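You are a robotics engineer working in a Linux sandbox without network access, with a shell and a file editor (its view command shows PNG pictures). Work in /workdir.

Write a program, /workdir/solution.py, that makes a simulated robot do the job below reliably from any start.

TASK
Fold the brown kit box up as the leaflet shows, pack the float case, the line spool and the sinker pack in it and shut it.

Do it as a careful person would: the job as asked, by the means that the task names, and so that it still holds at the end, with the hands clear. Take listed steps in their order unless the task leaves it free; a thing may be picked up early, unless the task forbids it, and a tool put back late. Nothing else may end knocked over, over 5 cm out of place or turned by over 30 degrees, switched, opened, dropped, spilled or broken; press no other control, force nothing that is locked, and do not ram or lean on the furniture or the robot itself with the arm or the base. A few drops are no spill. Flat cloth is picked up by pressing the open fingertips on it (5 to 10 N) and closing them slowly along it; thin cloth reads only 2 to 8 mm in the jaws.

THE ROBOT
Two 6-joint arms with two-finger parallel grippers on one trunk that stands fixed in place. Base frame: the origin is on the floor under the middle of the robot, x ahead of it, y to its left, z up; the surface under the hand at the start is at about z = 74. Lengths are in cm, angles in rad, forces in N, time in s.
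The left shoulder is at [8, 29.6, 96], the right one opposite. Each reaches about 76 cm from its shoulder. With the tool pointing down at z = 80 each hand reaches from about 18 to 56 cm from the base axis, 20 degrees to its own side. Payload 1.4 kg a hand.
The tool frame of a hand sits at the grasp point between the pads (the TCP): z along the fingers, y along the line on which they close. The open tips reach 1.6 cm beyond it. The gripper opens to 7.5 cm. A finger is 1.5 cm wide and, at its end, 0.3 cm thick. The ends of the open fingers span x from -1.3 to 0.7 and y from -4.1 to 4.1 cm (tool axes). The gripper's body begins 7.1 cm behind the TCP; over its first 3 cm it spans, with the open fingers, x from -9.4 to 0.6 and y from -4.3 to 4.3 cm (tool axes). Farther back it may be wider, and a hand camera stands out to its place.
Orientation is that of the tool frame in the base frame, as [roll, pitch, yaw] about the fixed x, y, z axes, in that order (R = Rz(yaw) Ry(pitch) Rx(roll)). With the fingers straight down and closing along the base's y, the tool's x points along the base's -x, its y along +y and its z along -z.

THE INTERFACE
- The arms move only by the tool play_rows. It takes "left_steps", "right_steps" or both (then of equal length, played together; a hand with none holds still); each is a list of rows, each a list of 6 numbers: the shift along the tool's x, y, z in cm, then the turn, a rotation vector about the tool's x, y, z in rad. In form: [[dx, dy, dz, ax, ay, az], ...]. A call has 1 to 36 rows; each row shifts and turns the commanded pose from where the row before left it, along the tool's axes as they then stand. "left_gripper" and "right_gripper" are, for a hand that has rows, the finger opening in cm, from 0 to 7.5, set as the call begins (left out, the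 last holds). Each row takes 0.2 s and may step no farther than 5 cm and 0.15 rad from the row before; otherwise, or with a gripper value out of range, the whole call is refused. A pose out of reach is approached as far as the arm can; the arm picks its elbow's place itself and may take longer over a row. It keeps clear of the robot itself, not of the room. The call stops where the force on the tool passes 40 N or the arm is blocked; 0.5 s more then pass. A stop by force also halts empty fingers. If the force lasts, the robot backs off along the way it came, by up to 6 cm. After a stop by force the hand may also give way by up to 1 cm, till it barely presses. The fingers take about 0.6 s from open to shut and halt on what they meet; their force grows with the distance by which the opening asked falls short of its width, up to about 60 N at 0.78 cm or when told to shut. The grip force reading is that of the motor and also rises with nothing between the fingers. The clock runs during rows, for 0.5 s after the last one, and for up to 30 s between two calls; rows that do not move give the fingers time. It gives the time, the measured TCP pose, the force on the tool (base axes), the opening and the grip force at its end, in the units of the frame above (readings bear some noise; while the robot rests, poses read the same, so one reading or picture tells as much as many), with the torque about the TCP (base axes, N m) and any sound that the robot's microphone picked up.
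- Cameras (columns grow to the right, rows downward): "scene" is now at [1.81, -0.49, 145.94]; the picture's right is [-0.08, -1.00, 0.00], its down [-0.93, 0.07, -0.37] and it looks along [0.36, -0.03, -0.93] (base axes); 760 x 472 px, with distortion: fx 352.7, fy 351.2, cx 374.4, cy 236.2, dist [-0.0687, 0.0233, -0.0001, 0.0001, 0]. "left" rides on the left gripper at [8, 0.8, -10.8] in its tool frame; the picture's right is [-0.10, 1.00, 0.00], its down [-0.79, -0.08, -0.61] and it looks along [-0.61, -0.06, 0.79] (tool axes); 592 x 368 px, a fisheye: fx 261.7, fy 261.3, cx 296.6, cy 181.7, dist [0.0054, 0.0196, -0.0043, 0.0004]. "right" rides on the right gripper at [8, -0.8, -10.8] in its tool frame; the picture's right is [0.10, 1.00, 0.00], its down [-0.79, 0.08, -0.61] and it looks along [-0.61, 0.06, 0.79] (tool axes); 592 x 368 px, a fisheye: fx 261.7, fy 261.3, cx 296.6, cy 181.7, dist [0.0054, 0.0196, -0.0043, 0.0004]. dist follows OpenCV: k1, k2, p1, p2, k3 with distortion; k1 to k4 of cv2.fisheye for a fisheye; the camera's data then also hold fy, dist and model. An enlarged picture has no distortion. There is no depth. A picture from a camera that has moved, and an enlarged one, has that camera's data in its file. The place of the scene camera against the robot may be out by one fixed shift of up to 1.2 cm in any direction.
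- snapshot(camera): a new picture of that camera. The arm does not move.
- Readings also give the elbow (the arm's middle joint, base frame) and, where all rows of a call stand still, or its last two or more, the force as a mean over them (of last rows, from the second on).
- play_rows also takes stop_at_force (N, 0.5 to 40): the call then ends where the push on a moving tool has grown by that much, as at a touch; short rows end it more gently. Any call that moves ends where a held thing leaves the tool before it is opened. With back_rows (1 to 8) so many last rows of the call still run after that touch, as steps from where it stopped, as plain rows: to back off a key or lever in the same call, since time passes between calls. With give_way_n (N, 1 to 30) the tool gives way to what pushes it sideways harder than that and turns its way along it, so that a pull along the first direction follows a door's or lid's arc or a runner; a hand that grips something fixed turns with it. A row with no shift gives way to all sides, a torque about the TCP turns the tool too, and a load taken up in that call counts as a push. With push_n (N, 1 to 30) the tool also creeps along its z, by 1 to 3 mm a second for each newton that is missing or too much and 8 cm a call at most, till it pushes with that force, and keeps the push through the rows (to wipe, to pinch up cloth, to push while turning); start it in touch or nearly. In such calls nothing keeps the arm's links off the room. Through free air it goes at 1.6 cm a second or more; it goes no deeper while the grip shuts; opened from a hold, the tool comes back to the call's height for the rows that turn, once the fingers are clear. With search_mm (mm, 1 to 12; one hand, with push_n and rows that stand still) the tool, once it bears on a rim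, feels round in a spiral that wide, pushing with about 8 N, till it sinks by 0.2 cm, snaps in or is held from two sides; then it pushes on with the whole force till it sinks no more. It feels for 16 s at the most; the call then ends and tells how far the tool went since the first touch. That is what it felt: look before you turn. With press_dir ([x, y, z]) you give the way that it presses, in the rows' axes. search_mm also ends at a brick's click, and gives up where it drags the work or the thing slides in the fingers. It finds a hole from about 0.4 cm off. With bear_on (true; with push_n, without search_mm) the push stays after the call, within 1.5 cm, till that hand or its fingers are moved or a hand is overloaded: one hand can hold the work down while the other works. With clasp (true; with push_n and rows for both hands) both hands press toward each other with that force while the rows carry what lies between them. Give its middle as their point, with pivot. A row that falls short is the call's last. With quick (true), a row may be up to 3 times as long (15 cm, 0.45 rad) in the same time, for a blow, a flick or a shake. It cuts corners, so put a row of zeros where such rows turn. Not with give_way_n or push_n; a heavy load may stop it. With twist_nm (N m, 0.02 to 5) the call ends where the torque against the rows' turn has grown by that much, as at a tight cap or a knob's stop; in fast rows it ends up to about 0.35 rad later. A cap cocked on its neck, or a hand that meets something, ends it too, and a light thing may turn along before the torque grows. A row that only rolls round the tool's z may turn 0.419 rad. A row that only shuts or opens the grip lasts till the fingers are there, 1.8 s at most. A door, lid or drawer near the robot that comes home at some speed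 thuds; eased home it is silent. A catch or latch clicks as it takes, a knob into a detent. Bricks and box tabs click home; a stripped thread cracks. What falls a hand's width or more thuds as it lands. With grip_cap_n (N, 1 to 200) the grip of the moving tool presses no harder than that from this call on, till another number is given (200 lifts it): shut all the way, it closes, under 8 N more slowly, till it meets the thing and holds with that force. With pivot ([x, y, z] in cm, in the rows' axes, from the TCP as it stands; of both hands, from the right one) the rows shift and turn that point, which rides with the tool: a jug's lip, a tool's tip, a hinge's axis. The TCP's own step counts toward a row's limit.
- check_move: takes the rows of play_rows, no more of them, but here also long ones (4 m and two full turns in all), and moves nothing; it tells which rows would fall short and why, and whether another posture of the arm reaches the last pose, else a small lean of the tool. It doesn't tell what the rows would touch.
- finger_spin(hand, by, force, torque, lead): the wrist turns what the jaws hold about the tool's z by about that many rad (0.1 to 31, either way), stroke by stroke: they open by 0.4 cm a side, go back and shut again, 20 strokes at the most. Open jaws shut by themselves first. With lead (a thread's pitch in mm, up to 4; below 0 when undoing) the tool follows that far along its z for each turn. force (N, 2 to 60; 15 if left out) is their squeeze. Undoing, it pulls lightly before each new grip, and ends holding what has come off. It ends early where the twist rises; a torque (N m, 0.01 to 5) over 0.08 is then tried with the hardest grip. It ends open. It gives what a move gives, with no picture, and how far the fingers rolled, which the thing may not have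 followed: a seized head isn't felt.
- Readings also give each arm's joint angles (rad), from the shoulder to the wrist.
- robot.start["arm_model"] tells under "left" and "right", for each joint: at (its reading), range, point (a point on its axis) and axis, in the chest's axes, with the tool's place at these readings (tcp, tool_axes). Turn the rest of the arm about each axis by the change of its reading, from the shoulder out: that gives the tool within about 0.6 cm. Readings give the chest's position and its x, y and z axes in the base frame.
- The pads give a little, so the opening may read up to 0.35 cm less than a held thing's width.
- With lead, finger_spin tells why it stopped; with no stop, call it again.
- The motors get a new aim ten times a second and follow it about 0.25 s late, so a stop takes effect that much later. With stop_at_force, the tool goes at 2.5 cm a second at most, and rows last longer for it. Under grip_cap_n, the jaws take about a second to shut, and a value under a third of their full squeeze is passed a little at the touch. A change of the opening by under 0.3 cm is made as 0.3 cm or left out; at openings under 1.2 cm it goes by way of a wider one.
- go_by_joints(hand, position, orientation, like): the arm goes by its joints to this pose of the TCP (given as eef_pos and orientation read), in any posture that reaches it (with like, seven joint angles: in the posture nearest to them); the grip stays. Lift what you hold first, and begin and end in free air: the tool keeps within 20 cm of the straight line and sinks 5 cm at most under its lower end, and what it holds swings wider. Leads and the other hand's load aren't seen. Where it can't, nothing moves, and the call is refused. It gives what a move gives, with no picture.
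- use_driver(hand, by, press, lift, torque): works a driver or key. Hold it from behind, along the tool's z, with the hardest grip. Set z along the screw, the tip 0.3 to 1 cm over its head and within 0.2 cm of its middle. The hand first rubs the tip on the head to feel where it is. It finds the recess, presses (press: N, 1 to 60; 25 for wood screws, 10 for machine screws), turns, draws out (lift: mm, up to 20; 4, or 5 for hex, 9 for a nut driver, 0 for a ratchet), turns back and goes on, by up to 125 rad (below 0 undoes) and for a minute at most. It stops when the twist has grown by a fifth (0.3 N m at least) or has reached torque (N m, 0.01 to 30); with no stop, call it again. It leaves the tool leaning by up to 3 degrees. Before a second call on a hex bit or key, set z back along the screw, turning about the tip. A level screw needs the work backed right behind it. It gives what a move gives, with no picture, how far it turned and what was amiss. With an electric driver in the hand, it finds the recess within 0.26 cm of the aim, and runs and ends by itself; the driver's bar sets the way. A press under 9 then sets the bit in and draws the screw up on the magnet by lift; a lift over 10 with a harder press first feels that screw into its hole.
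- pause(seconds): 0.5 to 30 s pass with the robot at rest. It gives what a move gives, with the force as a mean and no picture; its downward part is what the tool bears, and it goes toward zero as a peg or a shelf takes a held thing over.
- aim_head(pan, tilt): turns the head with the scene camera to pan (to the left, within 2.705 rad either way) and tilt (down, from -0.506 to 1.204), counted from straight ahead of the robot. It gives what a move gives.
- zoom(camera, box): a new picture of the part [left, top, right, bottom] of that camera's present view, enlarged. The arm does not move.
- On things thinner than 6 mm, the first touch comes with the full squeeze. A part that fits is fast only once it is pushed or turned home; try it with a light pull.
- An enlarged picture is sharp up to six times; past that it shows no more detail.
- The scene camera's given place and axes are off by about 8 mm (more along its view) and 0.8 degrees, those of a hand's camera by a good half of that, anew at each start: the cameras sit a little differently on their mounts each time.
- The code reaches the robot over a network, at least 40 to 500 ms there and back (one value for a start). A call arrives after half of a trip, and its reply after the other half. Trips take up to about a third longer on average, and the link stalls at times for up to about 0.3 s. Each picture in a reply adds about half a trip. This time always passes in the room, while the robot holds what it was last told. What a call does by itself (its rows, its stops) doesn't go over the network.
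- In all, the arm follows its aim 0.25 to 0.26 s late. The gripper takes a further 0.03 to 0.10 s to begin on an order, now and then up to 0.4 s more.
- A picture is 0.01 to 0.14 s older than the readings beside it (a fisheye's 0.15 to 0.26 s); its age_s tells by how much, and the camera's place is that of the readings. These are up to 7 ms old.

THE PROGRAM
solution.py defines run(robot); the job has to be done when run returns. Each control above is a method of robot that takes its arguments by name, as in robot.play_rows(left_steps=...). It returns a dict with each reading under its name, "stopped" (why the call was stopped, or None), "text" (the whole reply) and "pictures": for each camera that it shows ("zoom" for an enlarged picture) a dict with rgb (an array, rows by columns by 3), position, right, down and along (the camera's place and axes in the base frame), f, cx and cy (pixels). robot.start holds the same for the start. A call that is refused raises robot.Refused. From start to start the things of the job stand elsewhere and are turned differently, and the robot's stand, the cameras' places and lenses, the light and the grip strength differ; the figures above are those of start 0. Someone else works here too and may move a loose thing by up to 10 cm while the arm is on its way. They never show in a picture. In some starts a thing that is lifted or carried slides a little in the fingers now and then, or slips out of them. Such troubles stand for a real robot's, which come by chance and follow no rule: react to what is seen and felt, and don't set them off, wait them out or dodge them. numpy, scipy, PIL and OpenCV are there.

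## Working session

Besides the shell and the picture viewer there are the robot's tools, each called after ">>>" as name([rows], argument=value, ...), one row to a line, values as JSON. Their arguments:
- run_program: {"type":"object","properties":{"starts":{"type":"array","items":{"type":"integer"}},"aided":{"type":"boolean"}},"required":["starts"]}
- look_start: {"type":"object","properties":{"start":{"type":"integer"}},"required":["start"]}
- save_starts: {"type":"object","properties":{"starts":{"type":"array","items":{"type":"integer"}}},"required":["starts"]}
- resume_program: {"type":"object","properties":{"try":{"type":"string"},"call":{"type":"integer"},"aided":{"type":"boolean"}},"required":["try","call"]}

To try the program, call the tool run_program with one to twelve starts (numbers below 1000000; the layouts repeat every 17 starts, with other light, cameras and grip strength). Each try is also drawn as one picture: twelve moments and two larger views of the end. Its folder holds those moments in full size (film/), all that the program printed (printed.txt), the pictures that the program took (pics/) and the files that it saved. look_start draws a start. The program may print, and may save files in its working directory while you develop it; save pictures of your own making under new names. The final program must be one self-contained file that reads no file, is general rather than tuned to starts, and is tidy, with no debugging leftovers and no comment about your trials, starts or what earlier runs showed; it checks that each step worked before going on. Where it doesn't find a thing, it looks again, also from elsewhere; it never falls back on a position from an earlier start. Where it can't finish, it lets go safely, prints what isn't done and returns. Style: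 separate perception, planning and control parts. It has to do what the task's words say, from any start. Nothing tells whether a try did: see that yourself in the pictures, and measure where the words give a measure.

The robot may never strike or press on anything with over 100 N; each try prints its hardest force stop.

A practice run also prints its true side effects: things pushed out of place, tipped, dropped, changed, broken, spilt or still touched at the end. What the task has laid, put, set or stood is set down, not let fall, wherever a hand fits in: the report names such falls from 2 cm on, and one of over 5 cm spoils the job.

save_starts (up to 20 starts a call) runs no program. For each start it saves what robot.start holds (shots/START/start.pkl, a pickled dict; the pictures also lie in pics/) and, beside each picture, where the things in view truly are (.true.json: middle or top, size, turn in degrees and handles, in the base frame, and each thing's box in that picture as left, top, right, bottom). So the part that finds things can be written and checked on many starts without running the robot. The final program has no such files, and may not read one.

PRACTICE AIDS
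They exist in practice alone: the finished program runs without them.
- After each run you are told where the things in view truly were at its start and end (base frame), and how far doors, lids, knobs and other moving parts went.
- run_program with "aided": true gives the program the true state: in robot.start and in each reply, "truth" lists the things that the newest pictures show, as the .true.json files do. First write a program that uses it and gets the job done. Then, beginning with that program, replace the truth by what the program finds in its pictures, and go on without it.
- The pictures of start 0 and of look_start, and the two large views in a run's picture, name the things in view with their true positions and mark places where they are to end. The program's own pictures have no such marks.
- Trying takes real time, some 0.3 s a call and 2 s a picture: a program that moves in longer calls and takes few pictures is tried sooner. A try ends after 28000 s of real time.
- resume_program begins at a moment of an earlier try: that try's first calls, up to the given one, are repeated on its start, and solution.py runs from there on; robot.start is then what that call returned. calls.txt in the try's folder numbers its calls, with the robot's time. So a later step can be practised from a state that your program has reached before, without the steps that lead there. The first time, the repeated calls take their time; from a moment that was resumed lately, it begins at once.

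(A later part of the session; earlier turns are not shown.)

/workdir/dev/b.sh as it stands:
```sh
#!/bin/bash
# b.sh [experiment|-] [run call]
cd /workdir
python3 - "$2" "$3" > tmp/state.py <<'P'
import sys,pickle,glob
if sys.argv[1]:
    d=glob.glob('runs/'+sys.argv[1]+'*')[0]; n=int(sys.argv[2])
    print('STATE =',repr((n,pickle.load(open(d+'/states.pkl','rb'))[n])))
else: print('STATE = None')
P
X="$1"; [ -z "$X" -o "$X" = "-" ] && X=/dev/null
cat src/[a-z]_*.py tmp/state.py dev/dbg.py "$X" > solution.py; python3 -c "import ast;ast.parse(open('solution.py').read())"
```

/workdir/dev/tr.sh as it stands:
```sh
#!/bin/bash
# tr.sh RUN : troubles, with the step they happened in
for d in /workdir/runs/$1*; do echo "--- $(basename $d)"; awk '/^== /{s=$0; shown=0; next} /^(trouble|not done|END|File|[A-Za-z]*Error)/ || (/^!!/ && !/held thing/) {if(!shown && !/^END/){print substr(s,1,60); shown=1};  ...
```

```bash
cd /workdir && cat src/j_steps.py src/k_run.py
```

```text
# ======================================================================================
# Control: the steps of the job
# ======================================================================================

class Job(Seeing):

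    def locked(self):
        """Whether both tabs of the inner wall have been heard to click."""
        return self.arms.clicks >= 2

    def recover(self, trouble):
        """Let go, find the things again, and put them elsewhere if the hands did not get at them."""
        self.let_go()
        if self.box is not NO_BOX:
            self.look_anew()
            self.watch_items()
        if isinstance(trouble, NoWay):
            if self.locked():
                self.leave_box()
            else:
                self.clear_space()
                self.set_down()

    # ---- handles

    def raise_lid(self):
        """Hold the base down and lift the lid by the flap's cut edge, till it stays clear of the table."""
        for _ in range(8):
            push = plan_push(self.room, self.box)
            if not push:
                break
            self.push_blank(*push)
        press, lift = plan_lid_lift(self.room, self.box)
        arms, hand = self.arms, lift.fork.hand
        self.hold_down(press)
        self.approach(hand, lambda box: lift.pose(box, 0, 1, 4), lift.OPENING)
        box = self.box

        def lifting(angle, along, across, beyond=0.0):
            force = lift.bent(box, angle).place("lid")[1] @ vec(0, -along, across)
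            return arms.pushing(hand, lift.pose(box, angle, beyond), force, lift.on_tool)

        def on_edge():
            return np.linalg.norm(box.local(arms.tip(hand, lift.on_tool))[1:] - (13.26, 0)) > 17.75

        for down in (7, 9, 11, 13):
            arms.follow(hand, [lift.pose(box, 0, 1, height) for height in TOUCH_DOWN]
                        + [lifting(0, 0, -force, 1) for force in np.linspace(0, down, 4)])
            arms.go(hand, lifting(0, down / 3, -down, -0.4), rows=5)
            arms.go(hand, lifting(0, 9, 1 - down), rows=5)
            if on_edge():
                arms.go(hand, lifting(0, 8, 0), rows=2)
                arms.follow(hand, [lifting(angle, 7, angle / 7) for angle in (0.5, 1, 2, 3, 5, 7, 9)])
                if on_edge():
                    break
            arms.go(hand, shifted(arms.pose(hand), 4 * UP))
        else:
            raise Trouble("the fingertip does not catch the flap's edge")
        arms.follow(hand, [lifting(angle, 7, 1.5) for angle in np.linspace(11, lift.TOP, 17)])
        arms.follow(hand, [lifting(angle, 3.5, 0) for angle in np.linspace(lift.TOP, lift.LET_GO + 2, 8)]
                    + [lift.pose(box, lift.LET_GO, 1.5), lift.pose(box, lift.LET_GO, 1.5, 4)])
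        self.box = box.folded({"lid": 13})
        self.let_up()
        self.look(hand)
        if self.box.angles["back"] + self.box.angles["lid"] < LEAST_LIFT:
            raise Trouble("the lid has not come up")

    def hold_flap(self):
        """The flap is the box's handle till the ears are in."""
        hand = lid_hand(self.box)
        if hand not in self.grips:
            if self.box.angles["back"] + self.box.angles["lid"] < LEAST_LIFT:
                self.raise_lid()
            self.take(*plan_handle(self.room, self.box))
        return self.grips[hand]

    def hold_front(self):
        """The double front wall is the box's handle from then on."""
        hand = other(lid_hand(self.box))
        if hand not in self.grips:
            self.take(plan_front_handle(self.room, self.box), 0)
        return self.grips[hand]

    # ---- folding

    def fold_side_wall(self, side):
        handle, panel = self.hold_flap(), SIDE[side]
        place, grip, steep, up, down = plan_side_wall(self.room, self.box.folded(CARRIED), handle, side)
        self.bring(place)
        self.bring(place.rolled(side, up))
        self.take(grip, steep)
        self.crease(place.rolled(side, (up + down) / 2).folded({panel: 85}), place.rolled(side, down).folded({panel: overfold(panel)}))
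        self.release(grip.hand)
        self.bring(place.folded({panel: SIDE_REST}))
        self.check_fold(panel, 70)

    def roll_in(self, grip, steep):
        """Fold an ear or a wing by rolling the hand that pinches it."""
        self.take(grip, steep)
        box, over = self.box, overfold(grip.panel)
        self.crease(box.folded({grip.panel: 0.6 * over - 2}), box.folded({grip.panel: over}))

    def fold_front_ear(self, ear):
        place, grip, steep = plan_rolling_in(self.room, self.box.folded(LOWERED), self.hold_flap(), ear)
        self.bring(place)
        self.roll_in(grip, steep)
        self.release(grip.hand)

    def set_down(self):
        handle = self.hold_flap()
        place = plan_rest_place(self.room, self.box.folded(LOWERED), handle)
        self.bring(place)
        self.carry(place.folded({"lid": 8, "flap": 32}))
        self.release(handle.hand)
        self.box = self.box.folded({"lid": 12, "flap": 20})
        self.look(handle.hand)

    def fold_back_ear(self, ear):
        """The hand keeps hold of the ear."""
        hand = lid_hand(self.box)
        if hand in self.grips:
            self.release(hand)
        press, ways = plan_back_ears(self.room, self.box, self.press)
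        if not self.press:
            self.hold_down(press)
        self.roll_in(*ways[ear])

    def raise_front(self):
        """One hand tips the box by a back ear, so that the other gets hold of the front's free edge and folds it up."""
        hand = lid_hand(self.box)
        if hand not in self.grips:
            self.take(*plan_ear_handle(self.room, self.box))
        if self.press:
            self.let_up()
        clamp, grip, _ = plan_front(self.room, self.box)
        flat = self.box
        self.travel(grip.hand, backed(grip.steep(flat.pitched(PITCH), 20), 6), grip.opening(20))
        self.carry(flat.pitched(PITCH))
        self.take(grip, 20)
        self.carry(flat.folded(FRONT_HELD))
        self.release(hand)
        self.clamp(clamp)
        self.crease(self.box.folded(FRONT_LET_GO), self.box.folded(FRONT_UP))
        self.release(grip.hand)
        self.box = self.box.folded({"front": 51, "top": 2, "inner": 2})
        self.check_fold("front", 35)

    def lock_front(self):
        """Roll the wall top and the inner wall over the ears till the tabs click, and keep hold of the double wall."""
        if self.locked():
            return
        clamp, _, way = plan_front(self.room, self.box, self.press)
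        arms, hand, fork = self.arms, way.fork.hand, way.fork
        if not self.press:
            self.clamp(clamp)
        if self.box.angles["top"] > way.ROLLED:
            self.catch_inner_wall(way)
        else:
            self.roll_inner_wall(way)
        for _ in range(3):
            self.crease_top(way)
            self.seat_tabs(way)
            if self.locked():
                break
        else:
            raise Trouble("the tabs have not clicked")
        self.box = self.box.folded(FRONT_DONE)
        handle = Grip(hand, "front", 0, -fork.lean, -fork.facing, 3.0)
        arms.hold_still(hand, 1, grip=2.9, grip_cap_n=200)
        arms.go(hand, handle.pose(self.box), rows=3)
        arms.hold_still(hand, 1, grip=0)
        self.grips[hand] = handle
        self.let_up()

    def bear(self, way, front, tilt, height, opening, inward, down):
        """Stand astride the front wall, and push inward and down with these forces."""
        pose, hand = way.astride(self.box, tilt, height, opening, front), way.fork.hand
        self.arms.go(hand, self.arms.pushing(hand, pose, self.box.way(0, inward, -down)), rows=3, grip=opening, grip_cap_n=200)

    def roll_inner_wall(self, way):
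        arms, hand = self.arms, way.fork.hand
        self.approach(hand, lambda box: way.pose(box, 0, 3), way.OPENING)
        box, self.box = self.box, self.box.folded(FRONT_SPRUNG)
        arms.follow(hand, [way.pose(box, 0, off) for off in (3, 2, 1)]
                    + [arms.pushing(hand, way.pose(box, stage), way.force(box, stage), way.on_tool) for stage in np.linspace(0, 3, 25)])

    def catch_inner_wall(self, way):
        hand = way.fork.hand
        self.approach(hand, lambda box: backed(way.catching(box, box.angles["front"] - 12), 3), 7.5)
        self.arms.go(hand, way.catching(self.box, self.box.angles["front"] - 12), rows=3)
        for front, tilt, opening, inward, down in ((70, 45, 7.5, 3, 0), (90, 45, 7.5, 7, 0), (90, 38, 5.8, 7, 0), (90, 30, way.OPENING, 5, 4)):
            self.bear(way, front, tilt, 3.9, opening, inward, down)

    def crease_top(self, way):
        """Overfold the wall's top.  The ears stand a little high and stop it; rocking under the load settles them."""
        for height, opening in ((4.0, 3.6), (4.35, 2.9), (4.7, way.NARROW)):
            self.bear(way, 90, 30, height, opening, 3, 8)
        for down in (12, 15, 18, 20):
            self.bear(way, 78, 30, 4.5, way.NARROW, -2, down)
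            self.bear(way, 90, 30, 4.4, way.NARROW, 4, down)
        for tilt, height in ((20, 3.5), (10, 2.9)):
            self.bear(way, 90, tilt, height, 2.6, 4, 12)
        self.arms.wait(5)

    def seat_tabs(self, way):
        """Squeeze the inner wall up to the front wall, so that its tabs come over their slots, and press it down till they click."""
        arms, hand, box = self.arms, way.fork.hand, self.box

        def press(pose, *forces):
            for force in forces:
                if not self.locked():
                    arms.go(hand, arms.pushing(hand, pose, -force * UP), rows=3)
            arms.go(hand, arms.pose(hand), rows=2)

        for _ in range(4):
            self.bear(way, 90, 0, 1.6, 3.3, 2, 5)
            arms.go(hand, way.astride(box, 0, 1.6, 1.0), rows=3, grip=2.2)
            arms.hold_still(hand, 1, grip=0)
            if arms.opening(hand) < 1.1 and not self.locked():
                arms.hold_still(hand, 1, grip=0, grip_cap_n=10)
                press(shifted(arms.pose(hand), -0.3 * UP), 10, 15)
                if not self.locked():
                    arms.follow(hand, [way.astride(box, tilt, 3.2, way.GAP) for tilt in (0, way.TILT)], way.GAP, grip_cap_n=200)
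                    press(way.astride(box, way.TILT, 2.6, way.GAP), 12, 20, 27)
            if self.locked():
                return

    def fold_by_flap(self, over, let_go, rest, pull=0):
        place, grip, steep = plan_flap_grip(self.room, self.box, self.hold_front(), (over, let_go))
        self.bring(place)
        self.take(grip, steep)
        self.crease(self.box.folded(let_go), self.box.folded(over), pull)
        self.release(grip.hand)
        self.box = self.box.folded(rest)
        self.look(grip.hand, back=12, lid=12)

    def raise_back_wall(self):
        self.fold_by_flap(BACK_UP, BACK_LET_GO, BACK_REST, pull=9)
        if self.box.angles["back"] < 12:
            raise Trouble("the back wall has not come up")

    def fold_wing(self, wing):
        place, grip, steep = plan_rolling_in(self.room, self.box, self.hold_front(), wing)
        self.bring(place)
        self.roll_in(grip, steep)
        self.release(grip.hand)
        self.check_fold(wing, 80)

    def fold_flap(self):
        lid = {name: self.box.angles[name] for name in ("back", "lid")}
        self.fold_by_flap(FLAP_OVER, {**lid, "flap": 72}, {**lid, "flap": 66})
        self.check_fold("flap", 45)

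    def leave_box(self):
        handle = self.hold_front()
        self.bring(plan_last_place(self.room, self.box, handle))
        self.release(handle.hand, 3.0)
        self.look(handle.hand)

    # ---- packing

    def reach_for(self, name, lay):
        """Bring a hand over an item and make sure that it still lies there; returns the Pick and the turn at its goal."""
        room, unseen = self.room, None
        if name not in room.items:
            self.locate(name)
        for _ in range(5):
            item = room.items[name]
            pick, turned = plan_item(room, self.box, item, lay)
            self.park(other(pick.hand))
            self.travel(pick.hand, pick.pose(item, 7), 7.5)
            if not self.look_at_item(name, pick.hand) and not (unseen and unseen.matches(item)):
                unseen = item
                self.park(pick.hand)
                self.locate(name)
            elif room.items[name].matches(item):
                return pick, turned
        raise Trouble(f"the {name} does not stay in its place")

    def move_item(self, name, lay):
        """Pick an item up and set it down at its goal, which `lay(box, turned)` gives."""
        pick, turned = self.reach_for(name, lay)
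        arms, room, hand, item = self.arms, self.room, pick.hand, self.room.items[name]
        arms.follow(hand, [pick.pose(item, height) for height in (7, 5, 3, 1.5, 0.6, 0, 0)])
        arms.hold_still(hand, 1, grip=0, grip_cap_n=25)
        self.check_item(hand, item)
        self.cargo, room.loads[hand] = (pick, item), pick.load(room.items.pop(name))
        arms.follow(hand, [pick.pose(item, height) for height in (0.5, 1.5, 3, 4)])
        self.check_item(hand, item)
        high = 7 if self.inside(lay(self.box, turned)) else 4
        self.approach(hand, lambda box: pick.pose(lay(box, turned), high), None)
        self.check_item(hand, item)
        self.lay_item(pick, lay(self.box, turned), high)
        if not self.look_at_item(name, hand):
            self.park(hand)
            self.watch_items()

    def clear_space(self):
        """Set aside the items that lie where the box is to be folded."""
        for name, spot in plan_clearing(self.room, self.box).items():
            with contextlib.suppress(NoWay):
                self.move_item(name, lambda box, turned: Item(name, *spot, turned))

    def pack(self, name):
        room = self.room
        self.watch_items()
        if name not in room.items:
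            self.locate(name)
        if not self.inside(room.items[name]):
            self.move_item(name, functools.partial(in_box, name, plan_slot(room, self.box, name, self.packed)))
        if not self.inside(room.items[name]):
            raise Trouble(f"the {name} is not in the box")
        item = room.items.pop(name)
        self.packed[name] = (*self.box.local(item.centre)[:2], item.yaw - self.box.yaw)

    # ---- shutting

    def shut(self):
        way = plan_shutting(self.room, self.box)
        self.approach(way.pusher.hand, lambda box: way.raising(way.pusher, box, way.overhang(box)), way.AJAR)
        self.approach(way.tucker.hand, lambda box: way.backing(way.tucker, box, 2.5), 0)
        self.sweep_lid(way)
        self.tuck_flap(way)
        self.press_lid(way)

    def pushing_lid(self, way, lid, backing=0.0):
        """The pusher's aim with the lid at this angle, while it backs the box with a force."""
        force = 2.6 * self.box.folded({"back": 90, "lid": lid}).place("lid")[1][:, 2] + self.box.way(0, -backing, 0)
        return self.arms.pushing(way.pusher.hand, way.pushing(way.pusher, self.box, lid), force, way.on_pusher)

    def sweep_lid(self, way):
        """Push the back wall up against the other hand, spread the jaws onto the lid, and turn it down till the wings are in."""
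        arms, box, pusher, tucker = self.arms, self.box, way.pusher, way.tucker

        def backing(force):
            return arms.pushing(tucker.hand, way.backing(tucker, box), box.way(0, force, 0), way.on_tucker)

        def raising(off, opening, force):
            return arms.pushing(pusher.hand, way.raising(pusher, box, off, opening), box.way(0, -force, 0), pusher.on_tool(opening / 2))

        arms.go(tucker.hand, backing(0), rows=4)
        arms.go(pusher.hand, raising(7, way.AJAR, 0), step=1.5)
        shares = np.r_[np.linspace(0, 1, 15), 1]
        arms.play({pusher.hand: [raising(7 - 7 * share, way.AJAR, 7 * share) for share in shares],
                   tucker.hand: [backing(7 * share) for share in shares]})
        if box.local(arms.tip(pusher.hand))[1] - box.local(arms.tip(tucker.hand))[1] > 17.8:
            raise Trouble("the back wall does not come up")
        for opening in (4, 5.2, 6.4, 7.5):
            arms.go(pusher.hand, raising(0, opening, 7), grip=opening)
        arms.follow(pusher.hand, [self.pushing_lid(way, lid, 5.5) for lid in np.linspace(way.SPREAD, way.RAISED, 18)])
        arms.play({pusher.hand: [self.pushing_lid(way, way.RAISED, force) for force in (4, 2, 0, 0)],
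                   tucker.hand: [backing(force) for force in (5, 3, 1, 0)]})
        self.box = box.folded({"back": 90, "lid": way.RAISED + 2})
        self.look(tucker.hand, back=1)
        if self.box.angles["lid"] < way.RAISED - 10:
            raise Trouble("the wings have not gone in")

    def tuck_flap(self, way):
        """Push the flap in past the front wall, and lower the lid till the flap is caught behind that wall."""
        arms, box, pusher, tucker = self.arms, self.box, way.pusher, way.tucker
        bent, tucked = box.folded({"flap": way.TUCKED["flap"]}), box.folded(way.TUCKED)

        def tucking(state, force):
            return arms.pushing(tucker.hand, way.tucking(tucker, state), force * state.place("flap")[1][:, 2], way.on_tucker)

        arms.follow(tucker.hand, [way.backing(tucker, box, 2.5), way.tucking(tucker, box, 2), way.tucking(tucker, box, 0.5)])
        shares = np.linspace(0, 1, 9)[1:]
        arms.play({pusher.hand: [self.pushing_lid(way, way.RAISED, 3.5 * share) for share in shares],
                   tucker.hand: [tucking(box.toward(bent, share), 3.5 * share) for share in shares]})
        arms.play({pusher.hand: [self.pushing_lid(way, way.RAISED + (80 - way.RAISED) * share, 3.5) for share in shares],
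                   tucker.hand: [tucking(bent.toward(tucked, share), 3.5) for share in shares]})
        arms.go(pusher.hand, self.pushing_lid(way, 85, 3.5), rows=3)
        arms.play({pusher.hand: [self.pushing_lid(way, 85, force) for force in (3, 2, 1, 0)],
                   tucker.hand: [tucking(tucked, force) for force in (2, 1, 0)] + [shifted(way.tucking(tucker, tucked, 2), UP)]})
        self.box = box.folded({"lid": 86, "flap": 90})

    def press_lid(self, way):
        arms, box, tucker = self.arms, self.box, way.tucker
        arms.follow(tucker.hand, [shifted(arms.aim[tucker.hand], 4 * UP), way.pressing(tucker, box, 4)])
        self.look(tucker.hand, back=1, flap=15)
        if self.box.angles["lid"] < 78:
            raise Trouble("the flap has not gone in")
        arms.go(tucker.hand, way.pressing(tucker, box, 0), rows=5)
        arms.go(tucker.hand, arms.pushing(tucker.hand, way.pressing(tucker, box, 0), -7 * UP), rows=4)
        self.withdraw(way.pusher.hand, box.way(0, 3, 6))
        arms.wait(8)
        arms.follow(tucker.hand, [way.pressing(tucker, box, height) for height in (0, 1, 3, 6)])
        arms.wait(3)
        self.box = box.folded({"lid": 90})
        self.look(tucker.hand, back=3)
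        if self.box.angles["back"] + self.box.angles["lid"] < 175:
            raise Trouble("the lid does not stay shut")

    def steps(self):
        """(what, how) pairs, in their order."""
        def each(words, method, *things):
            return [(words.format(thing), functools.partial(method, thing)) for thing in things]

        return [("find the things", self.survey),
                ("make room for folding", self.clear_space),
                *each("fold side wall {:+}", self.fold_side_wall, 1, -1),
                *each("fold {}", self.fold_front_ear, "front ear+", "front ear-"),
                ("set the box down", self.set_down),
                *each("fold {}", self.fold_back_ear, "back ear+", "back ear-"),
                ("fold the front wall", self.raise_front),
                ("lock the inner wall", self.lock_front),
                ("fold the back wall", self.raise_back_wall),
                *each("fold {}", self.fold_wing, "wing+", "wing-"),
                ("fold the flap", self.fold_flap),
                ("put the box ready for packing", self.leave_box),
                *each("pack the {}", self.pack, *Item.SIZES),
                ("shut the lid", self.shut)]


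def attempt(job, step, tries=4):
    """Do a step; after a failure let go of the box, find the things again and try it a little differently."""
    last = None
    for failures in range(tries):
        job.room.whim = 0.5 * failures
        try:
            if last:
                job.recover(last)
            return step()
        except (Trouble, job.arms.robot.Refused) as trouble:
            print(f"trouble: {trouble}")
            last = trouble
    raise Trouble("it failed too often")


def run(robot):
    job = Job(robot)
    steps = job.steps()
    try:
        while steps:
            attempt(job, steps[0][1])
            del steps[0]
    except Trouble:
        print("not done:", "; ".join(what for what, _ in steps))
    finally:
        job.let_go()
```

```bash
cd /workdir && cat src/f_arm.py src/g_eyes.py src/h_job.py; dev/b.sh
```

```text
# ======================================================================================
# Control: the arms
# ======================================================================================

class Stopped(Trouble):
    """A move ended early or fell short."""


class Arms:
    """Turns true tool poses into rows, and readings into true tool poses."""

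    LAG = np.radians([0.12, 0.38, 0.18, 0.26, 0.25, 0.2])      # by which friction holds each joint back

    def __init__(self, robot):
        self.robot, self.reply = robot, robot.start
        self.models = {hand: Kinematics(robot.start, hand) for hand in HANDS}
        self.kinematics, self.calibration = dict(self.models), {hand: Calibration(self.models[hand]) for hand in HANDS}
        self.aim, self.sent, self.heading, self.laden, self.clicks = {}, {}, {}, {}, 0
        for hand in HANDS:
            self.restart(hand)

    def restart(self, hand):
        self.aim[hand], self.sent[hand], self.heading[hand] = self.pose(hand), self.reading(hand), np.zeros(6)

    def realign(self, hand):
        """In free air the tool stands where it is commanded to; take a mismatch as an error in what was sent."""
        (p, R), (q, Q) = self.pose(hand), self.aim[hand]
        if np.linalg.norm(p - q) > 0.3 or np.linalg.norm(rotvec(R @ Q.T)) > 0.02:
            self.sent[hand] = self.sent[hand][0] + p - q, R @ Q.T @ self.sent[hand][1]

    def recalibrate(self, calibration):
        self.calibration = calibration
        for hand in HANDS:
            self.aim[hand], self.kinematics[hand] = self.pose(hand), calibration[hand].arm

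    def reading(self, hand):
        return (np.array(self.reply[hand + "_eef_pos"], float),
                Rotation.from_euler("xyz", self.reply[hand + "_orientation"]).as_matrix())

    def joints(self, hand):
        return np.array(self.reply[hand + "_joint angles"])[Kinematics.JOINTS]

    def pose(self, hand):
        return self.calibration[hand].true(self.reading(hand), self.joints(hand))

    def tip(self, hand, on_tool=(0.0, 0.0, 1.6)):
        p, R = self.pose(hand)
        return p + R @ on_tool

    def force(self, hand):
        return np.array(self.reply[hand + "_ft_force"], float)

    def opening(self, hand):
        return self.reply[hand + "_gripper_width"]

    def squeeze(self, hand):
        return self.reply[hand + "_finger_force"]

    def rows(self, hand, poses):
        kinematics, rows = self.kinematics[hand], []
        last = kinematics.solve(self.aim[hand])[0]
        for pose in poses:
            q = kinematics.solve(pose)[0]
            self.heading[hand] = np.clip(self.heading[hand] + (q - last) / 0.004, -1, 1)
            p, R = self.sent[hand]
            goal = self.calibration[hand].read(pose, q, self.LAG * self.heading[hand])
            shift, spin = R.T @ (goal[0] - p), rotvec(R.T @ goal[1])
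            shift, spin = (v * min(1.0, most / (np.linalg.norm(v) + 1e-9)) for v, most in ((shift, 4.95), (spin, 0.149)))
            rows.append([*map(float, shift), *map(float, spin)])
            self.aim[hand], self.sent[hand], last = pose, (p + R @ shift, R @ rot(spin)), q
        return rows

    def play(self, paths, grips=None, **options):
        """Take each hand through its poses, the hands in step; raises Stopped where an arm did not follow."""
        last, dense = {hand: self.aim[hand] for hand in paths}, {hand: [] for hand in paths}
        for poses in zip(*paths.values()):
            n = max(len(straight(last[hand], pose, 4.5, 0.125)) for hand, pose in zip(paths, poses))
            for hand, pose in zip(paths, poses):
                dense[hand] += straight(last[hand], pose, 4.5, 0.125, n)
                last[hand] = pose
        options.update({hand + "_gripper": float(np.clip(width, 0, 7.5)) for hand, width in (grips or {}).items()})
        while dense[hand]:
            steps = {hand + "_steps": self.rows(hand, poses[:36]) for hand, poses in dense.items()}
            self.reply = self.robot.play_rows(**steps, **options)
            stopped, short = self.reply["stopped"], [hand for hand in paths for key in self.reply if key.startswith(hand + " hand out of reach")]
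            self.clicks += self.reply["text"].count("click")
            resting = {hand: [self.aim[hand]] * 2 for hand in HANDS if hand not in paths}
            for hand in HANDS if stopped else short:
                self.restart(hand)
            brushed = re.search(r"row (\d+) \((\w+) hand\): the held thing left", stopped or "")
            if brushed and brushed[2] not in self.laden:
                if resting:
                    self.play(resting)
                return self.play({hand: poses[int(brushed[1]) - 1:] for hand, poses in dense.items()}, **options)
            if stopped or short:
                raise Stopped(stopped or f"{short[0]} hand out of reach")
            dense = {hand: poses[36:] for hand, poses in dense.items()}

    def follow(self, hand, poses, grip=None, **options):
        self.play({hand: poses}, None if grip is None else {hand: grip}, **options)

    def go(self, hand, pose, rows=1, step=3.0, **options):
        self.follow(hand, straight(self.aim[hand], pose, step, rows=rows), **options)

    def hold_still(self, hand, rows=2, **options):
        self.follow(hand, [self.aim[hand]] * rows, **options)

    def wait(self, seconds):
        self.reply = self.robot.pause(seconds=seconds)

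    def pushing(self, hand, pose, force, on_tool=(0.0, 0.0, 1.6)):
        return self.kinematics[hand].pushing(pose, force, pose[0] + pose[1] @ on_tool)


class Eyes:
    """Takes pictures, and corrects their cameras by the calibration."""

    def __init__(self, arms):
        self.arms, self.scene_error, self.casts, self.wide = arms, (np.zeros(3), np.eye(3)), {}, None

    def corrected(self, camera, picture):
        arms, view = self.arms, View(picture, self.casts.get(camera))
        self.casts[camera] = view.cast
        return view.moved(*(self.scene_error if camera == "scene"
                            else arms.calibration[camera].view(arms.reading(camera), arms.joints(camera))))

    def view(self, camera):
        view = self.corrected(camera, self.arms.robot.snapshot(camera=camera)["pictures"][camera])
        if camera == "scene":
            self.wide = view
        return view

    def close_view(self, points, margin):
        """The scene camera's view of some points and a margin round them, enlarged."""
        pixels = self.wide.pixels(np.vstack([points + margin * vec(x, y, 0) for x in (-1, 1) for y in (-1, 1)]))
        size = np.array(self.wide.hue.shape[::-1])
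        low = np.clip(pixels.min(0), 0, size - 100)
        part = [int(value) for value in (*low, *np.clip(pixels.max(0), low + 100, size))]
        return self.corrected("scene", self.arms.robot.zoom(camera="scene", box=part)["pictures"]["zoom"])

    def correct_scene(self, view, true):
        """Take it that the scene camera, which was believed to be at `view`, is at `true`."""
        R = true.axes @ np.linalg.inv(view.axes)
        self.scene_error = true.eye + R @ (self.scene_error[0] - view.eye), R @ self.scene_error[1]


# ======================================================================================
# Control: handling the box
# ======================================================================================

TOUCH_DOWN = (4, 2.5, 1.5, 0.8, 0.4)      # the heights by which a fingertip comes down gently


class Handling:
    """The box as it is believed to stand, the hands' holds on it, and the moves that all steps share."""

    def __init__(self, robot):
        self.arms = Arms(robot)
        self.eyes = Eyes(self.arms)
        self.room = Room(self.arms.kinematics, Table(np.ones(MAP.shape, bool)))
        self.box, self.press, self.cargo, self.grips, self.packed = NO_BOX, None, None, self.arms.laden, {}

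    # ---- free moves

    def beside(self, hand):
        """The stance of the other arm."""
        return self.room.stance(other(hand), self.arms.pose(other(hand)), self.arms.opening(other(hand)))

    def travel(self, hand, pose, opening=None):
        arms = self.arms
        path = route(self.room, self.box, hand, arms.aim[hand], pose, arms.opening(hand) if opening is None else opening, self.beside(hand))
        arms.follow(hand, path + [pose], opening, **({} if opening is None else {"grip_cap_n": 200}))
        arms.realign(hand)

    def park(self, hand):
        if np.linalg.norm(self.arms.aim[hand][0] - PARKED[hand][0]) > 3:
            self.travel(hand, PARKED[hand])

    def withdraw(self, hand, by):
        """Shift a hand, as far as it reaches."""
        poses = straight(self.arms.aim[hand], shifted(self.arms.aim[hand], by), 1.5)
        poses = list(itertools.takewhile(lambda pose: self.room.within_reach(hand, pose), poses))
        if poses:
            self.arms.follow(hand, poses)

    def make_way(self, hand, moments):
        """Move a free hand aside if it is in the way at one of these (box, the other arm's stance) moments."""
        def in_the_way(pose, as_it_is=False):
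            stance = self.room.stance(hand, pose, self.arms.opening(hand))
            stance.room *= 2
            least = self.room.strain(NO_BOX, stance) if as_it_is else 0
            return max(self.room.strain(box, stance, beside) for box, beside in moments) > max(0.3, least)

        if in_the_way(self.arms.aim[hand], as_it_is=True):
            aside = vec(0, 1 if hand == "left" else -1, 0)
            poses = (shifted(self.arms.aim[hand], far * unit(way)) for far in (6, 12) for way in (UP, UP + aside, aside))
            self.travel(hand, next(itertools.filterfalse(in_the_way, poses), PARKED[hand]))

    def approach(self, hand, pose_at, opening, **doubts):
        """Go to a pose that depends on the box's place and look from there, till the box is where it was expected."""
        for _ in range(3):
            pose = pose_at(self.box)
            if other(hand) not in self.grips and not self.press:
                self.make_way(other(hand), [(NO_BOX, self.room.stance(hand, pose, opening or 0))])
            self.travel(hand, pose, opening)
            self.look(hand, **doubts)
            if np.linalg.norm(pose_at(self.box)[0] - pose[0]) < 3:
                return
        raise Trouble("the box does not stay in its place")

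    # ---- pinching

    def take(self, grip, steep):
        """Pinch a panel, coming `steep` degrees steeper than it stands; the panel turns up into the jaws."""
        arms, hand = self.arms, grip.hand
        self.approach(hand, lambda box: backed(grip.steep(box, steep), 4), grip.opening(steep))
        arms.follow(hand, [backed(grip.steep(self.box, steep), back) for back in (4, 2.6, 1.3, 0, 0)])
        self.box = self.box.folded({grip.panel: self.box.angles[grip.panel] + steep})
        arms.go(hand, grip.pose(self.box), rows=4, grip=0, grip_cap_n=200)
        arms.hold_still(hand, 1, grip=0)
        self.grips[hand] = grip
        self.check_grips()

    def check_grips(self):
        for hand, grip in list(self.grips.items()):
            if not 0.1 < self.arms.opening(hand) < 1.2:
                del self.grips[hand]
                raise Trouble(f"the {hand} hand does not hold the {grip.panel}")

    def release(self, hand, opening=4.0):
        self.arms.hold_still(hand, 1, grip=opening, grip_cap_n=200)
        self.grips.pop(hand, None)
        self.withdraw(hand, -4.5 * self.arms.aim[hand][1][:, 2])

    def carry(self, *states, pulls=(0, 0), step=2.5, angle=0.09):
        """Take the box through the given states, with all hands that grip it.

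        The hands pull the lid taut between them, with a force that runs through the values of `pulls`."""
        boxes = []
        for goal in states:
            last = (boxes or [self.box])[-1]
            between = [last.toward(goal, share) for share in (0, 0.5, 1)]
            n = max(sum(len(straight(grip.pose(a), grip.pose(b), step, angle)) for a, b in zip(between, between[1:]))
                    for grip in self.grips.values())
            boxes += [last.toward(goal, i / n) for i in range(1, n + 1)]
        paths, shares = {}, np.linspace(0, 1, len(boxes) + 1)[1:]
        for hand, grip in self.grips.items():
            q, Q = grip.pose(self.box)
            p, R = (q, Q) if pulls[0] else self.arms.aim[hand]
            tensions = np.interp(shares, np.linspace(0, 1, len(pulls)), pulls) * (1 if grip.panel == "flap" else -1)
            paths[hand] = []
            for box, share, tension in zip(boxes, shares, tensions):
                t, T = grip.pose(box)
                pose = t + (p - q) * (1 - share), rot(rotvec(R @ Q.T) * (1 - share)) @ T
                paths[hand].append(self.arms.kinematics[hand].pushing(pose, box.place("lid")[1][:, 1] * tension, box.on_panel("lid", 0, 28.55)))
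        try:
            self.arms.play(paths)
        finally:
            self.box = min([self.box] + boxes, key=lambda box: sum(apart(grip.pose(box), self.arms.pose(hand)) for hand, grip in self.grips.items()))
        self.box = boxes[-1]
        self.check_grips()

    def bring(self, place):
        """Carry the box to a place with the one hand that grips it, the other hand making way."""
        (holder, grip), = self.grips.items()
        states = [self.box.toward(place, share) for share in (0.25, 0.5, 0.75, 1)]
        self.make_way(other(holder), [(state, self.room.holding(grip, state)) for state in states])
        self.carry(place)

    def crease(self, rest, over, pull=0):
        """Fold by way of `rest` to `over`, let the crease set, and come back."""
        self.carry(rest, over, pulls=(0, pull, pull, pull))
        self.arms.wait(7)
        self.carry(rest, pulls=(pull, 0))

    # ---- pinning

    def hold_down(self, press):
        """Pin the box to the table."""
        arms, hand, high = self.arms, press.hand, 3 if self.box.angles["side+"] < 20 else 7
        self.approach(hand, lambda box: press.pose(box, high), 0)
        arms.follow(hand, [press.pose(self.box, height) for height in (high, 3, 1.8, 0.9, 0.5)])
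        self.press = press
        arms.go(hand, arms.pushing(hand, press.pose(self.box), -22 * UP, press.on_tool), rows=4)

    def clamp(self, grip):
        """Pin the box to the table by a side wall, which is held upright."""
        self.take(grip, 0)
        self.press, self.box = self.grips.pop(grip.hand), self.box.folded({grip.panel: UPRIGHT})
        self.arms.go(grip.hand, self.arms.pushing(grip.hand, grip.pose(self.box), -20 * UP), rows=4)

    def let_up(self):
        press, self.press = self.press, None
        self.arms.follow(press.hand, [shifted(self.arms.pose(press.hand), 0.5 * UP)])
        if isinstance(press, Grip):
            self.release(press.hand)
        else:
            self.withdraw(press.hand, (4.5 if self.box.angles["side+"] < 20 else 7.5) * UP)

    def push_blank(self, push, place):
        """Push the flat blank to a place, with fingertips that slide on the table."""
        arms, hand, before = self.arms, push.fork.hand, self.box
        self.approach(hand, lambda box: push.pose(box, 1.5, 4), 0)
        box = self.box

        def sliding(pose, along):
            return arms.pushing(hand, pose, along - 4 * UP, push.on_tool)

        if np.linalg.norm(box.origin - before.origin) < 1.5:
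            poses = [push.pose(box, off) for off in (1.5, 0.75)] + [push.pose(box.toward(place, share)) for share in np.linspace(0, 1, 16)]
            arms.follow(hand, [push.pose(box, 1.5, height) for height in (*TOUCH_DOWN, 0)] + [sliding(poses[0], 0)] * 2
                        + [sliding(pose, 2 * unit(poses[-1][0] - poses[0][0])) for pose in poses[1:]] + [sliding(poses[-1], 0)])
            self.box = place
            arms.follow(hand, [push.pose(place, off, height) for off, height in ((0.3, 0), (1, 0.6), (1, 2.5), (1, 4))])
            self.look(hand)

    # ---- carrying items

    def check_item(self, hand, item):
        if abs(self.arms.opening(hand) - item.size[1]) > 0.8:
            self.cargo, self.room.loads[hand] = None, NO_LOAD
            raise Trouble(f"the {hand} hand does not hold the {item.name}")

    def lay_item(self, pick, goal, high):
        arms, hand = self.arms, pick.hand
        arms.follow(hand, [pick.pose(goal, height) for height in (*np.arange(high, 2, -1.5), 1.3, 0.5, 0, -0.3, -0.3)])
        self.check_item(hand, goal)
        if arms.pose(hand)[0][2] > pick.pose(goal)[0][2] + 2.3:
            arms.go(hand, pick.pose(goal, high))
            raise Trouble(f"the {goal.name} does not go down")
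        arms.hold_still(hand, 2, grip=goal.size[1] + 0.8)
        self.cargo, self.room.loads[hand], self.room.items[goal.name] = None, NO_LOAD, goal
        arms.follow(hand, [pick.pose(goal, height) for height in (0.5, 1.5, 3, 5, 7.5)])

    # ---- letting go

    def put_back(self):
        if self.cargo:
            pick, item = self.cargo
            self.check_item(pick.hand, item)
            self.travel(pick.hand, pick.pose(item, 4))
            self.lay_item(pick, item, 4)

    def let_go(self):
        """Set down what is held, and take both hands away."""
        for move in (self.put_back, self.lower, self.open_hands, *(functools.partial(self.park, hand) for hand in HANDS)):
            with contextlib.suppress(Trouble):
                move()

    def lower(self):
        for hand, grip in list(self.grips.items()):
            if not 0.1 < self.arms.opening(hand) < 1.2 or len(self.grips) > 1 and hand == list(self.grips)[-1]:
                self.release(hand)
                self.box = self.box.folded({grip.panel: 0.55 * self.box.angles[grip.panel]})
        if self.grips and self.box.R[2, 2] < cosd(4):
            self.bring(self.box.levelled())

    def open_hands(self):
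        """A hand that pins the box down leaves last."""
        for hand in HANDS:
            if np.linalg.norm(self.arms.aim[hand][0] - PARKED[hand][0]) > 3 and not (self.press and self.press.hand == hand):
                opening = self.arms.opening(hand)
                self.release(hand, max(4.5, opening) if opening > 0.1 else 0)
        if self.press:
            self.let_up()
        self.box = self.box.levelled()
```

>>> run_program(starts=[43], aided=true)

```text
start 43: the program ran to its end; ended at 792 s after 469 calls; force stops 0; side effects: none; picture: runs/080_start43/film.png
truly, at the start (base frame, cm): brown kit box middle [32.7, 14.6, 74.1], turned 162.0 degrees; float case middle [34.5, 40.1, 74.9], turned -16.0 degrees; brown kit box inside top [32.7, 14.4, 74.3], turned 162.0 degrees; line spool middle [46.9, 42.6, 74.8], turned -95.0 degrees; sinker pack middle [35.2, -26.9, 74.9], turned -73.0 degrees; brown kit box lid middle [26.1, -5.3, 74.1], turned to -0.0 degrees (shut 90.0, open 0.0); brown kit box right front ear middle [25.5, 28.3, 74.1], turned to -0.0 degrees (shut 90.0, open 0.0); brown kit box back wall middle [29.3, 4.4, 74.1], turned to -0.0 degrees (shut 90.0, open 0.0); brown kit box left lid wing middle [35.7, -8.8, 74.1], turned to 0.0 degrees (shut 90.0, open 0.0); brown kit box right lid wing middle [16.4, -2.4, 74.1], turned to 0.0 degrees (shut 90.0, open 0.0); brown kit box inner wall middle [37.9, 30.2, 74.1], turned to -0.0 degrees (shut 90.0, open 0.0); brown kit box wall top middle [37.0, 27.5, 74.1], turned to -0.0 degrees (shut 90.0, open 0.0); brown kit box left back ear middle [40.0, 0.9, 74.1], turned to 0.0 degrees (shut 90.0, open 0.0); brown kit box front wall middle [36.1, 24.8, 74.1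], turned to -0.0 degrees (shut 90.0, open 0.0); brown kit box lid flap middle [23.1, -14.5, 74.1], turned to 0.0 degrees (shut 90.0, open 0.0); brown kit box right back ear middle [18.7, 8.0, 74.1], turned to 0.0 degrees (shut 90.0, open 0.0)
truly, at the end (base frame, cm): brown kit box middle [36.5, 1.7, 74.1], turned -180.0 degrees; yellow core pin middle [36.0, -65.9, 75.5], turned -90.0 degrees; blue core pin middle [36.0, -70.3, 75.5], turned -90.0 degrees; brown kit box wall top middle [36.4, 9.6, 79.3], turned to 79.6 degrees (shut 90.0, open 0.0); brown kit box front wall middle [36.4, 9.9, 76.7], turned to 89.5 degrees (shut 90.0, open 0.0); red core pin middle [36.0, -74.7, 75.4], turned -90.0 degrees; brown kit box inner wall middle [36.4, 9.2, 76.9], turned to 99.4 degrees (shut 90.0, open 0.0); pin board middle [40.7, -70.3, 75.0], turned -90.0 degrees; brown kit box lid flap middle [36.4, 8.8, 76.7], turned to 86.0 degrees (shut 90.0, open 0.0); brown kit box back wall middle [36.5, -6.5, 76.7], turned to 87.6 degrees (shut 90.0, open 0.0)
truly, parts that move: brown kit box lid turns from 90 (shut) to 0 (open) degrees: -0 at the start, -0 to 93.8 on the way, 93.8 at the end; brown kit box right front ear turns from 90 (shut) to 0 (open) degrees: -0 at the start, -7.1 to 142.7 on the way, 89.6 at the end; brown kit box back wall turns from 90 (shut) to 0 (open) degrees: -0 at the start, -2.3 to 90.6 on the way, 87.6 at the end; brown kit box left lid wing turns from 90 (shut) to 0 (open) degrees: 0 at the start, -0.1 to 156 on the way, 92.2 at the end; brown kit box right lid wing turns from 90 (shut) to 0 (open) degrees: 0 at the start, 0 to 157.2 on the way, 92.9 at the end; brown kit box inner wall turns from 90 (shut) to 0 (open) degrees: -0 at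 the start, -0 to 108.4 on the way, 99.4 at the end; brown kit box wall top turns from 90 (shut) to 0 (open) degrees: -0 at the start, -0 to 87 on the way, 79.6 at the end; brown kit box left back ear turns from 90 (shut) to 0 (open) degrees: 0 at the start, -12.2 to 155.7 on the way, 89.4 at the end
```

```bash
cd /workdir && grep -n "class Shutting" -A 75 src/e_plan.py; awk '/== 19/{f=1} f' runs/077_start44/log.txt | head -30 | cut -c1-220
```

```text
393:class Shutting:
394-    """One hand's open jaws sweep the lid over and end astride its hinge, where they back the box.
395-    The other hand's shut fingertips first back the front wall, and then tuck the flap in."""
396-
397-    TILT, SPREAD, RAISED = 65, 29, 64      # the hand's greatest tilt; the lid's angles with the jaws spread, and for tucking
398-    AJAR = 2.8                             # the opening with which the fingertips stand on either side of the lid's crease
399-    TUCKED = {"back": 90, "lid": 76, "flap": 108}
400-
401-    def __init__(self, pusher, tucker):
402-        self.pusher, self.tucker = pusher, tucker
403-        self.on_pusher, self.on_tucker = pusher.on_tool(-3.9), tucker.on_tool(0.3)
404-
405-    @classmethod
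406-    def raising(cls, fork, box, off=0.0, opening=AJAR):
407-        """The lower fingertip stands `off` behind the upright back wall."""
408-        return fork.pose(box, box.point(0, 8.3 + off, 3.3), -cls.TILT, opening / 2)
409-
410-    @staticmethod
411-    def pushing(fork, box, lid):
412-        """The lower fingertip stands on the upright back wall, and the upper one on the lid."""
413-        tilt = max(35, np.degrees(np.arccos(0.876 * sind(lid))))
414-        point = box.folded({"back": 90, "lid": lid}).on_panel("lid", 0, 13.26 + 7.65 * cosd(tilt) / sind(lid), 0)
415-        return fork.pose(box, point, -tilt, -3.9)
416-
417-    @staticmethod
418-    def overhang(box):
419-        """How far behind the back wall's place the jaws are clear of the leaning lid."""
420-        lid_end = box.local(box.on_panel("lid", 0, 28.55))[1]
421-        return max(7.0, lid_end - 8.3 - np.interp(box.angles["back"] + box.angles["lid"], (35, 60), (2.5, 5)))
422-
423-    @staticmethod
424-    def backing(fork, box, off=0.0):
425-        return fork.pose(box, box.point(0, -8.35 - off, 4.2), 45, 0.3)
426-
427-    @staticmethod
428-    def tucking(fork, box, off=0.0):
429-        return fork.pose(box, box.on_panel("flap", 0, 31.4, -off), 45, 0.3)
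430-
431-    @staticmethod
432-    def pressing(fork, box, height):
433-        return fork.pose(box, box.point(0, -5.8, 5.4 + height), 30, 0)
434-
435-    @classmethod
436-    def pusher_moments(cls, room, box, fork):
437-        for lid in (cls.SPREAD, cls.RAISED, 88):
438-            yield (box.folded({"back": 90, "lid": lid}),
439-                   room.stance(fork.hand, cls.pushing(fork, box, lid), 7.5, "lid", "back", "back ear+", "back ear-"))
440-        yield box, room.stance(fork.hand, cls.raising(fork, box, cls.overhang(box)), cls.AJAR, "lid")
441-
442-    @classmethod
443-    def tucker_moments(cls, room, box, fork):
444-        raised, tucked = box.folded({"back": 90, "lid": cls.RAISED}), box.folded(cls.TUCKED)
445-        for state, pose in ((raised, cls.backing(fork, box, 2)), (raised, cls.tucking(fork, raised, 2)), (tucked, cls.tucking(fork, tucked))):
446-            yield state, room.stance(fork.hand, pose, 0, "flap", "front", "top", "inner", "front ear+", "front ear-", "lid")
447-
448-
449-class Pick:
450-    """Jaws astride an item, turned on it by `roll` and leaning about their own line by `lean`."""
451-
452-    def __init__(self, hand, roll, lean):
453-        self.hand, self.roll, self.lean = hand, roll, lean
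454-        self.R = turn(UP, roll) @ frame(vec(sind(lean), 0, -cosd(lean)), vec(-1, 0, 0))
455-
456-    def __repr__(self):
457-        return f"{self.hand} pick roll {self.roll} lean {self.lean}"
458-
459-    @classmethod
460-    def options(cls, name):
461-        rolls = range(0, 360, 30 if name == "line spool" else 180)
462-        return [(abs(lean - 5) / 60, cls(hand, roll, lean)) for hand in HANDS for roll in rolls for lean in (-15, 0, 15, 30, 40)]
463-
464-    def pose(self, item, height=0.0):
465-        low = 0.4 + 0.7 * abs(sind(self.lean)) - item.size[2] / 2
466-        return tool_at(item.centre + (low + height) * UP, item.R @ self.R)
467-
468-    def load(self, item):
== 19 shut the lid #349 716s (39.2,2.5,180) F=90 T=80 I=99 B=31 L=19 fl=72 s+=91 w+=93 fe+=90 be+=92 s-=89 w-=94 fe-=90 be-=91 B[39.2 2.4]179
  #350 723s r29[-0.4 17.7 4.7] F[1 0 0] w2.8/0 
 look #353 mis0 err [0.0 -0.0 -0.0][0 0 0] w++4 | prior [-0.1 -0.1 0.0][0 0 0] w++4
  #354 728s l12[0.2 -11.1 4.1] F[-0 -0 -0] w0.0/37 
 look #357 mis0 err [0.1 0.0 0.0][-0 0 0] w++4 | prior [0.0 -0.0 0.0][0 0 0] w++4
  #358 732s l4[0.1 -8.6 4.2] F[1 -1 1] w0.0/37 
  #359 733s r3[-0.1 15.0 4.6] F[0 -0 1] w2.8/0 B=37 B[39.2 2.7]179
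  #360 737s l16[0.0 -7.7 5.4] F[0 4 -2] w0.0/37 r16[0.1 7.4 5.5] F[1 -6 -1] w2.8/1 B=91 L=32 be-=93 B[39.3 2.2]179
  #361 739s r1[-0.3 11.8 5.9] F[0 -0 -0] w4.0/0 B=61 L=26 B[39.0 7.8]177
  #362 740s r1[-0.2 11.6 6.6] F[1 -1 0] w5.2/0 B=64 B[39.0 8.0]177
  #363 742s r1[-0.2 11.6 7.2] F[-0 -1 0] w6.3/0 B=65 B[39.1 8.2]177
  #364 744s r1[-0.2 11.4 7.7] F[-1 -1 1] w7.5/0 B=67
  #365 748s r18[-0.5 11.3 6.4] F[-1 -1 -0] w7.5/0 B=76 L=29 B[39.1 9.9]177
  #366 750s l4[-0.1 -1.0 4.4] F[-0 -1 -1] w0.0/38 r4[-0.3 13.1 5.2] F[0 0 1] w7.5/0 B=68 L=28
 look #369 mis26 err [0.0 -0.1 -0.0][-0 0 1] B+21 L-29 fl+17 w++4 | prior [-0.3 7.5 0.0][0 0 3] B+22 L+3
trouble: the wings have not gone in
  #370 753s l1[-0.1 -1.0 4.4] F[-1 1 1] w0.0/37 
  #371 754s l3[-0.0 -4.3 7.3] F[0 -0 1] w0.0/37 
  #372 755s r1[-0.3 13.1 5.1] F[-0 -1 -1] w7.5/0 
  #373 757s r3[-0.4 15.8 8.6] F[0 -0 1] w7.5/0 B=55 L=25
  #374 760s l12[16.6 -31.6 24.4] F[0 0 0] w0.0/38 
  #375 764s r13[12.0 52.6 24.5] F[1 0 0] w7.5/0 B=38 L=20
 look #378 mis0 err [0.1 -0.1 -0.0][0 0 0] fl+12 w++6 be-+5 | prior [-0.0 -0.1 0.0][0 0 0] B+11 L-
  #380 770s r16[0.1 14.7 4.7] F[-0 -1 -1] w2.8/0 B=39 B[39.1 10.0]177
 look #383 mis0 err [0.1 -0.0 -0.0][-0 0 0] w++6 be-+5 | prior [0.1 -0.0 0.0][0 0 0] fl+12 w+
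  #384 775s l11[0.3 -10.8 4.0] F[2 -0 1] w0.0/36 
 look #387 mis0 err [0.2 0.1 0.0][-0 0 0] w++6 be-+5 | prior [0.1 -0.0 0.0][0 0 0] w++6 be-
  #388 778s l4[0.5 -8.3 4.0] F[-1 -0 -0] w0.0/38 
  #389 780s r1[0.1 14.7 4.7] F[-1 -1 0] w2.8/0 
  #390 784s l16[0.7 -8.1 4.5] F[-1 7 -1] w0.0/38 r16[0.1 7.3 5.5] F[-0 -9 -2] w2.8/2 B=91 L=33 B[39.2 9.5]178
```

```bash
cd /workdir && for d in runs/074_* runs/077_* runs/080_*; do echo -n "$d: "; awk '/== 19/{f=1} f' $d/log.txt | grep -E "l16.*r16|r16.*l16" | head -1 | sed -E 's/w[0-9.]+\/[0-9]+//g' | cut -c1-120; done; dev/tr.sh 080
```

```text
runs/074_start17:   #394 688s l16[0.0 -8.3 4.4] F[-1 6 -0]  r16[0.1 7.7 5.2] F[-0 -6 -2]  B=91 L=38 B[36.2 -0.6]180
runs/074_start18:   #368 679s l16[0.4 -8.3 4.6] F[-2 6 -1]  r16[0.3 7.4 5.7] F[2 -8 -0]  F=90 B=90 L=34 B[39.4 0.6]180
runs/074_start21:   #546 897s l16[-0.1 -8.2 4.5] F[0 6 0]  r16[0.1 7.4 5.5] F[-1 -8 -1]  B=91 L=35 B[44.0 2.8]181
runs/074_start26:   #494 802s l16[-0.5 -8.2 4.5] F[-1 8 0]  r16[0.1 7.4 5.6] F[-0 -7 -2]  B=91 L=32 be+=92 B[36.3 -0.9]180
runs/074_start29:   #363 684s l16[-0.1 -8.2 4.8] F[0 6 -0]  r16[0.2 7.5 5.5] F[-0 -7 -1]  B=90 L=34 be+=92 B[36.0 2.4]180
runs/074_start30:   #366 716s l16[0.1 -8.2 4.5] F[-1 6 0]  r16[0.3 7.5 5.3] F[-1 -8 -1]  B=91 L=40 B[39.3 2.0]180
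runs/074_start31: runs/074_start33:   #396 692s l16[-0.1 -8.3 4.6] F[-2 8 -2]  r16[0.2 7.7 5.3] F[-1 -11 -2]  B=91 L=38 be-=93 B[38.7 -3.2]180
runs/077_start35:   #390 703s l16[0.1 -8.1 4.4] F[1 7 0]  r16[0.2 7.3 5.5] F[-0 -8 -2]  F=90 B=90 L=32 B[39.0 1.4]180
runs/077_start36:   #407 830s l16[0.1 -8.1 4.5] F[-1 6 -0]  r16[0.0 7.4 5.5] F[-0 -7 -2]  B=90 L=34 B[38.7 2.8]181
runs/077_start39:   #366 640s l16[-0.0 -8.2 4.7] F[1 7 -1]  r16[0.0 7.5 5.7] F[0 -9 -3]  F=90 B=90 L=34 B[39.3 2.7]180
runs/077_start40:   #372 650s l16[0.2 -8.4 4.8] F[2 7 1]  r16[0.3 7.4 5.7] F[0 -8 -2]  F=90 B=91 L=33 be+=92 B[39.1 3.1]181
runs/077_start41:   #371 716s l16[0.1 -8.1 4.5] F[1 7 -1]  r16[-0.0 7.6 5.6] F[0 -10 -2]  F=90 B=91 L=33 be+=93 B[39.2 3.1]180
runs/077_start43: runs/077_start44:   #360 737s l16[0.0 -7.7 5.4] F[0 4 -2]  r16[0.1 7.4 5.5] F[1 -6 -1]  B=91 L=32 be-=93 B[39.3 2.2]179
runs/077_start45:   #407 768s l16[0.4 -8.3 4.4] F[-0 7 -0]  r16[0.4 7.5 5.2] F[-0 -9 -1]  B=91 L=38 B[36.2 0.0]181
runs/077_start48:   #416 837s l16[0.1 -8.1 4.5] F[-1 7 -1]  r16[-0.3 7.4 5.5] F[1 -8 -2]  F=90 B=90 L=30 B[36.2 0.6]180
runs/077_start50:   #398 710s l16[-0.2 -8.1 4.8] F[-0 6 -0]  r16[0.3 7.6 5.6] F[0 -9 -1]  B=91 L=31 be-=92 B[38.9 2.9]180
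runs/080_start43:   #436 743s l16[0.0 -8.4 4.6] F[0 6 -0]  r16[-0.0 7.5 5.3] F[0 -7 -2]  B=90 L=36 be-=92 B[36.5 1.7]181
--- 080_start43
== 0 find the things #0 0s (0.0,0.0,0)  B[32.7 14.6]161
   !! 47 right hand out of reach, approached as far as the arm can: row 25 (row 25: joint 4 at its end (1 is at the sho [0 0 -1] [-3 0 -2]
   END 469 792s cpu 45 F=90 T=80 I=99 B=88 L=94 fl=86 s+=91 w+=93 fe+=90 be+=90 s-=90 w-=92 fe-=90 be-=89 B[36.5 1.7]180
```

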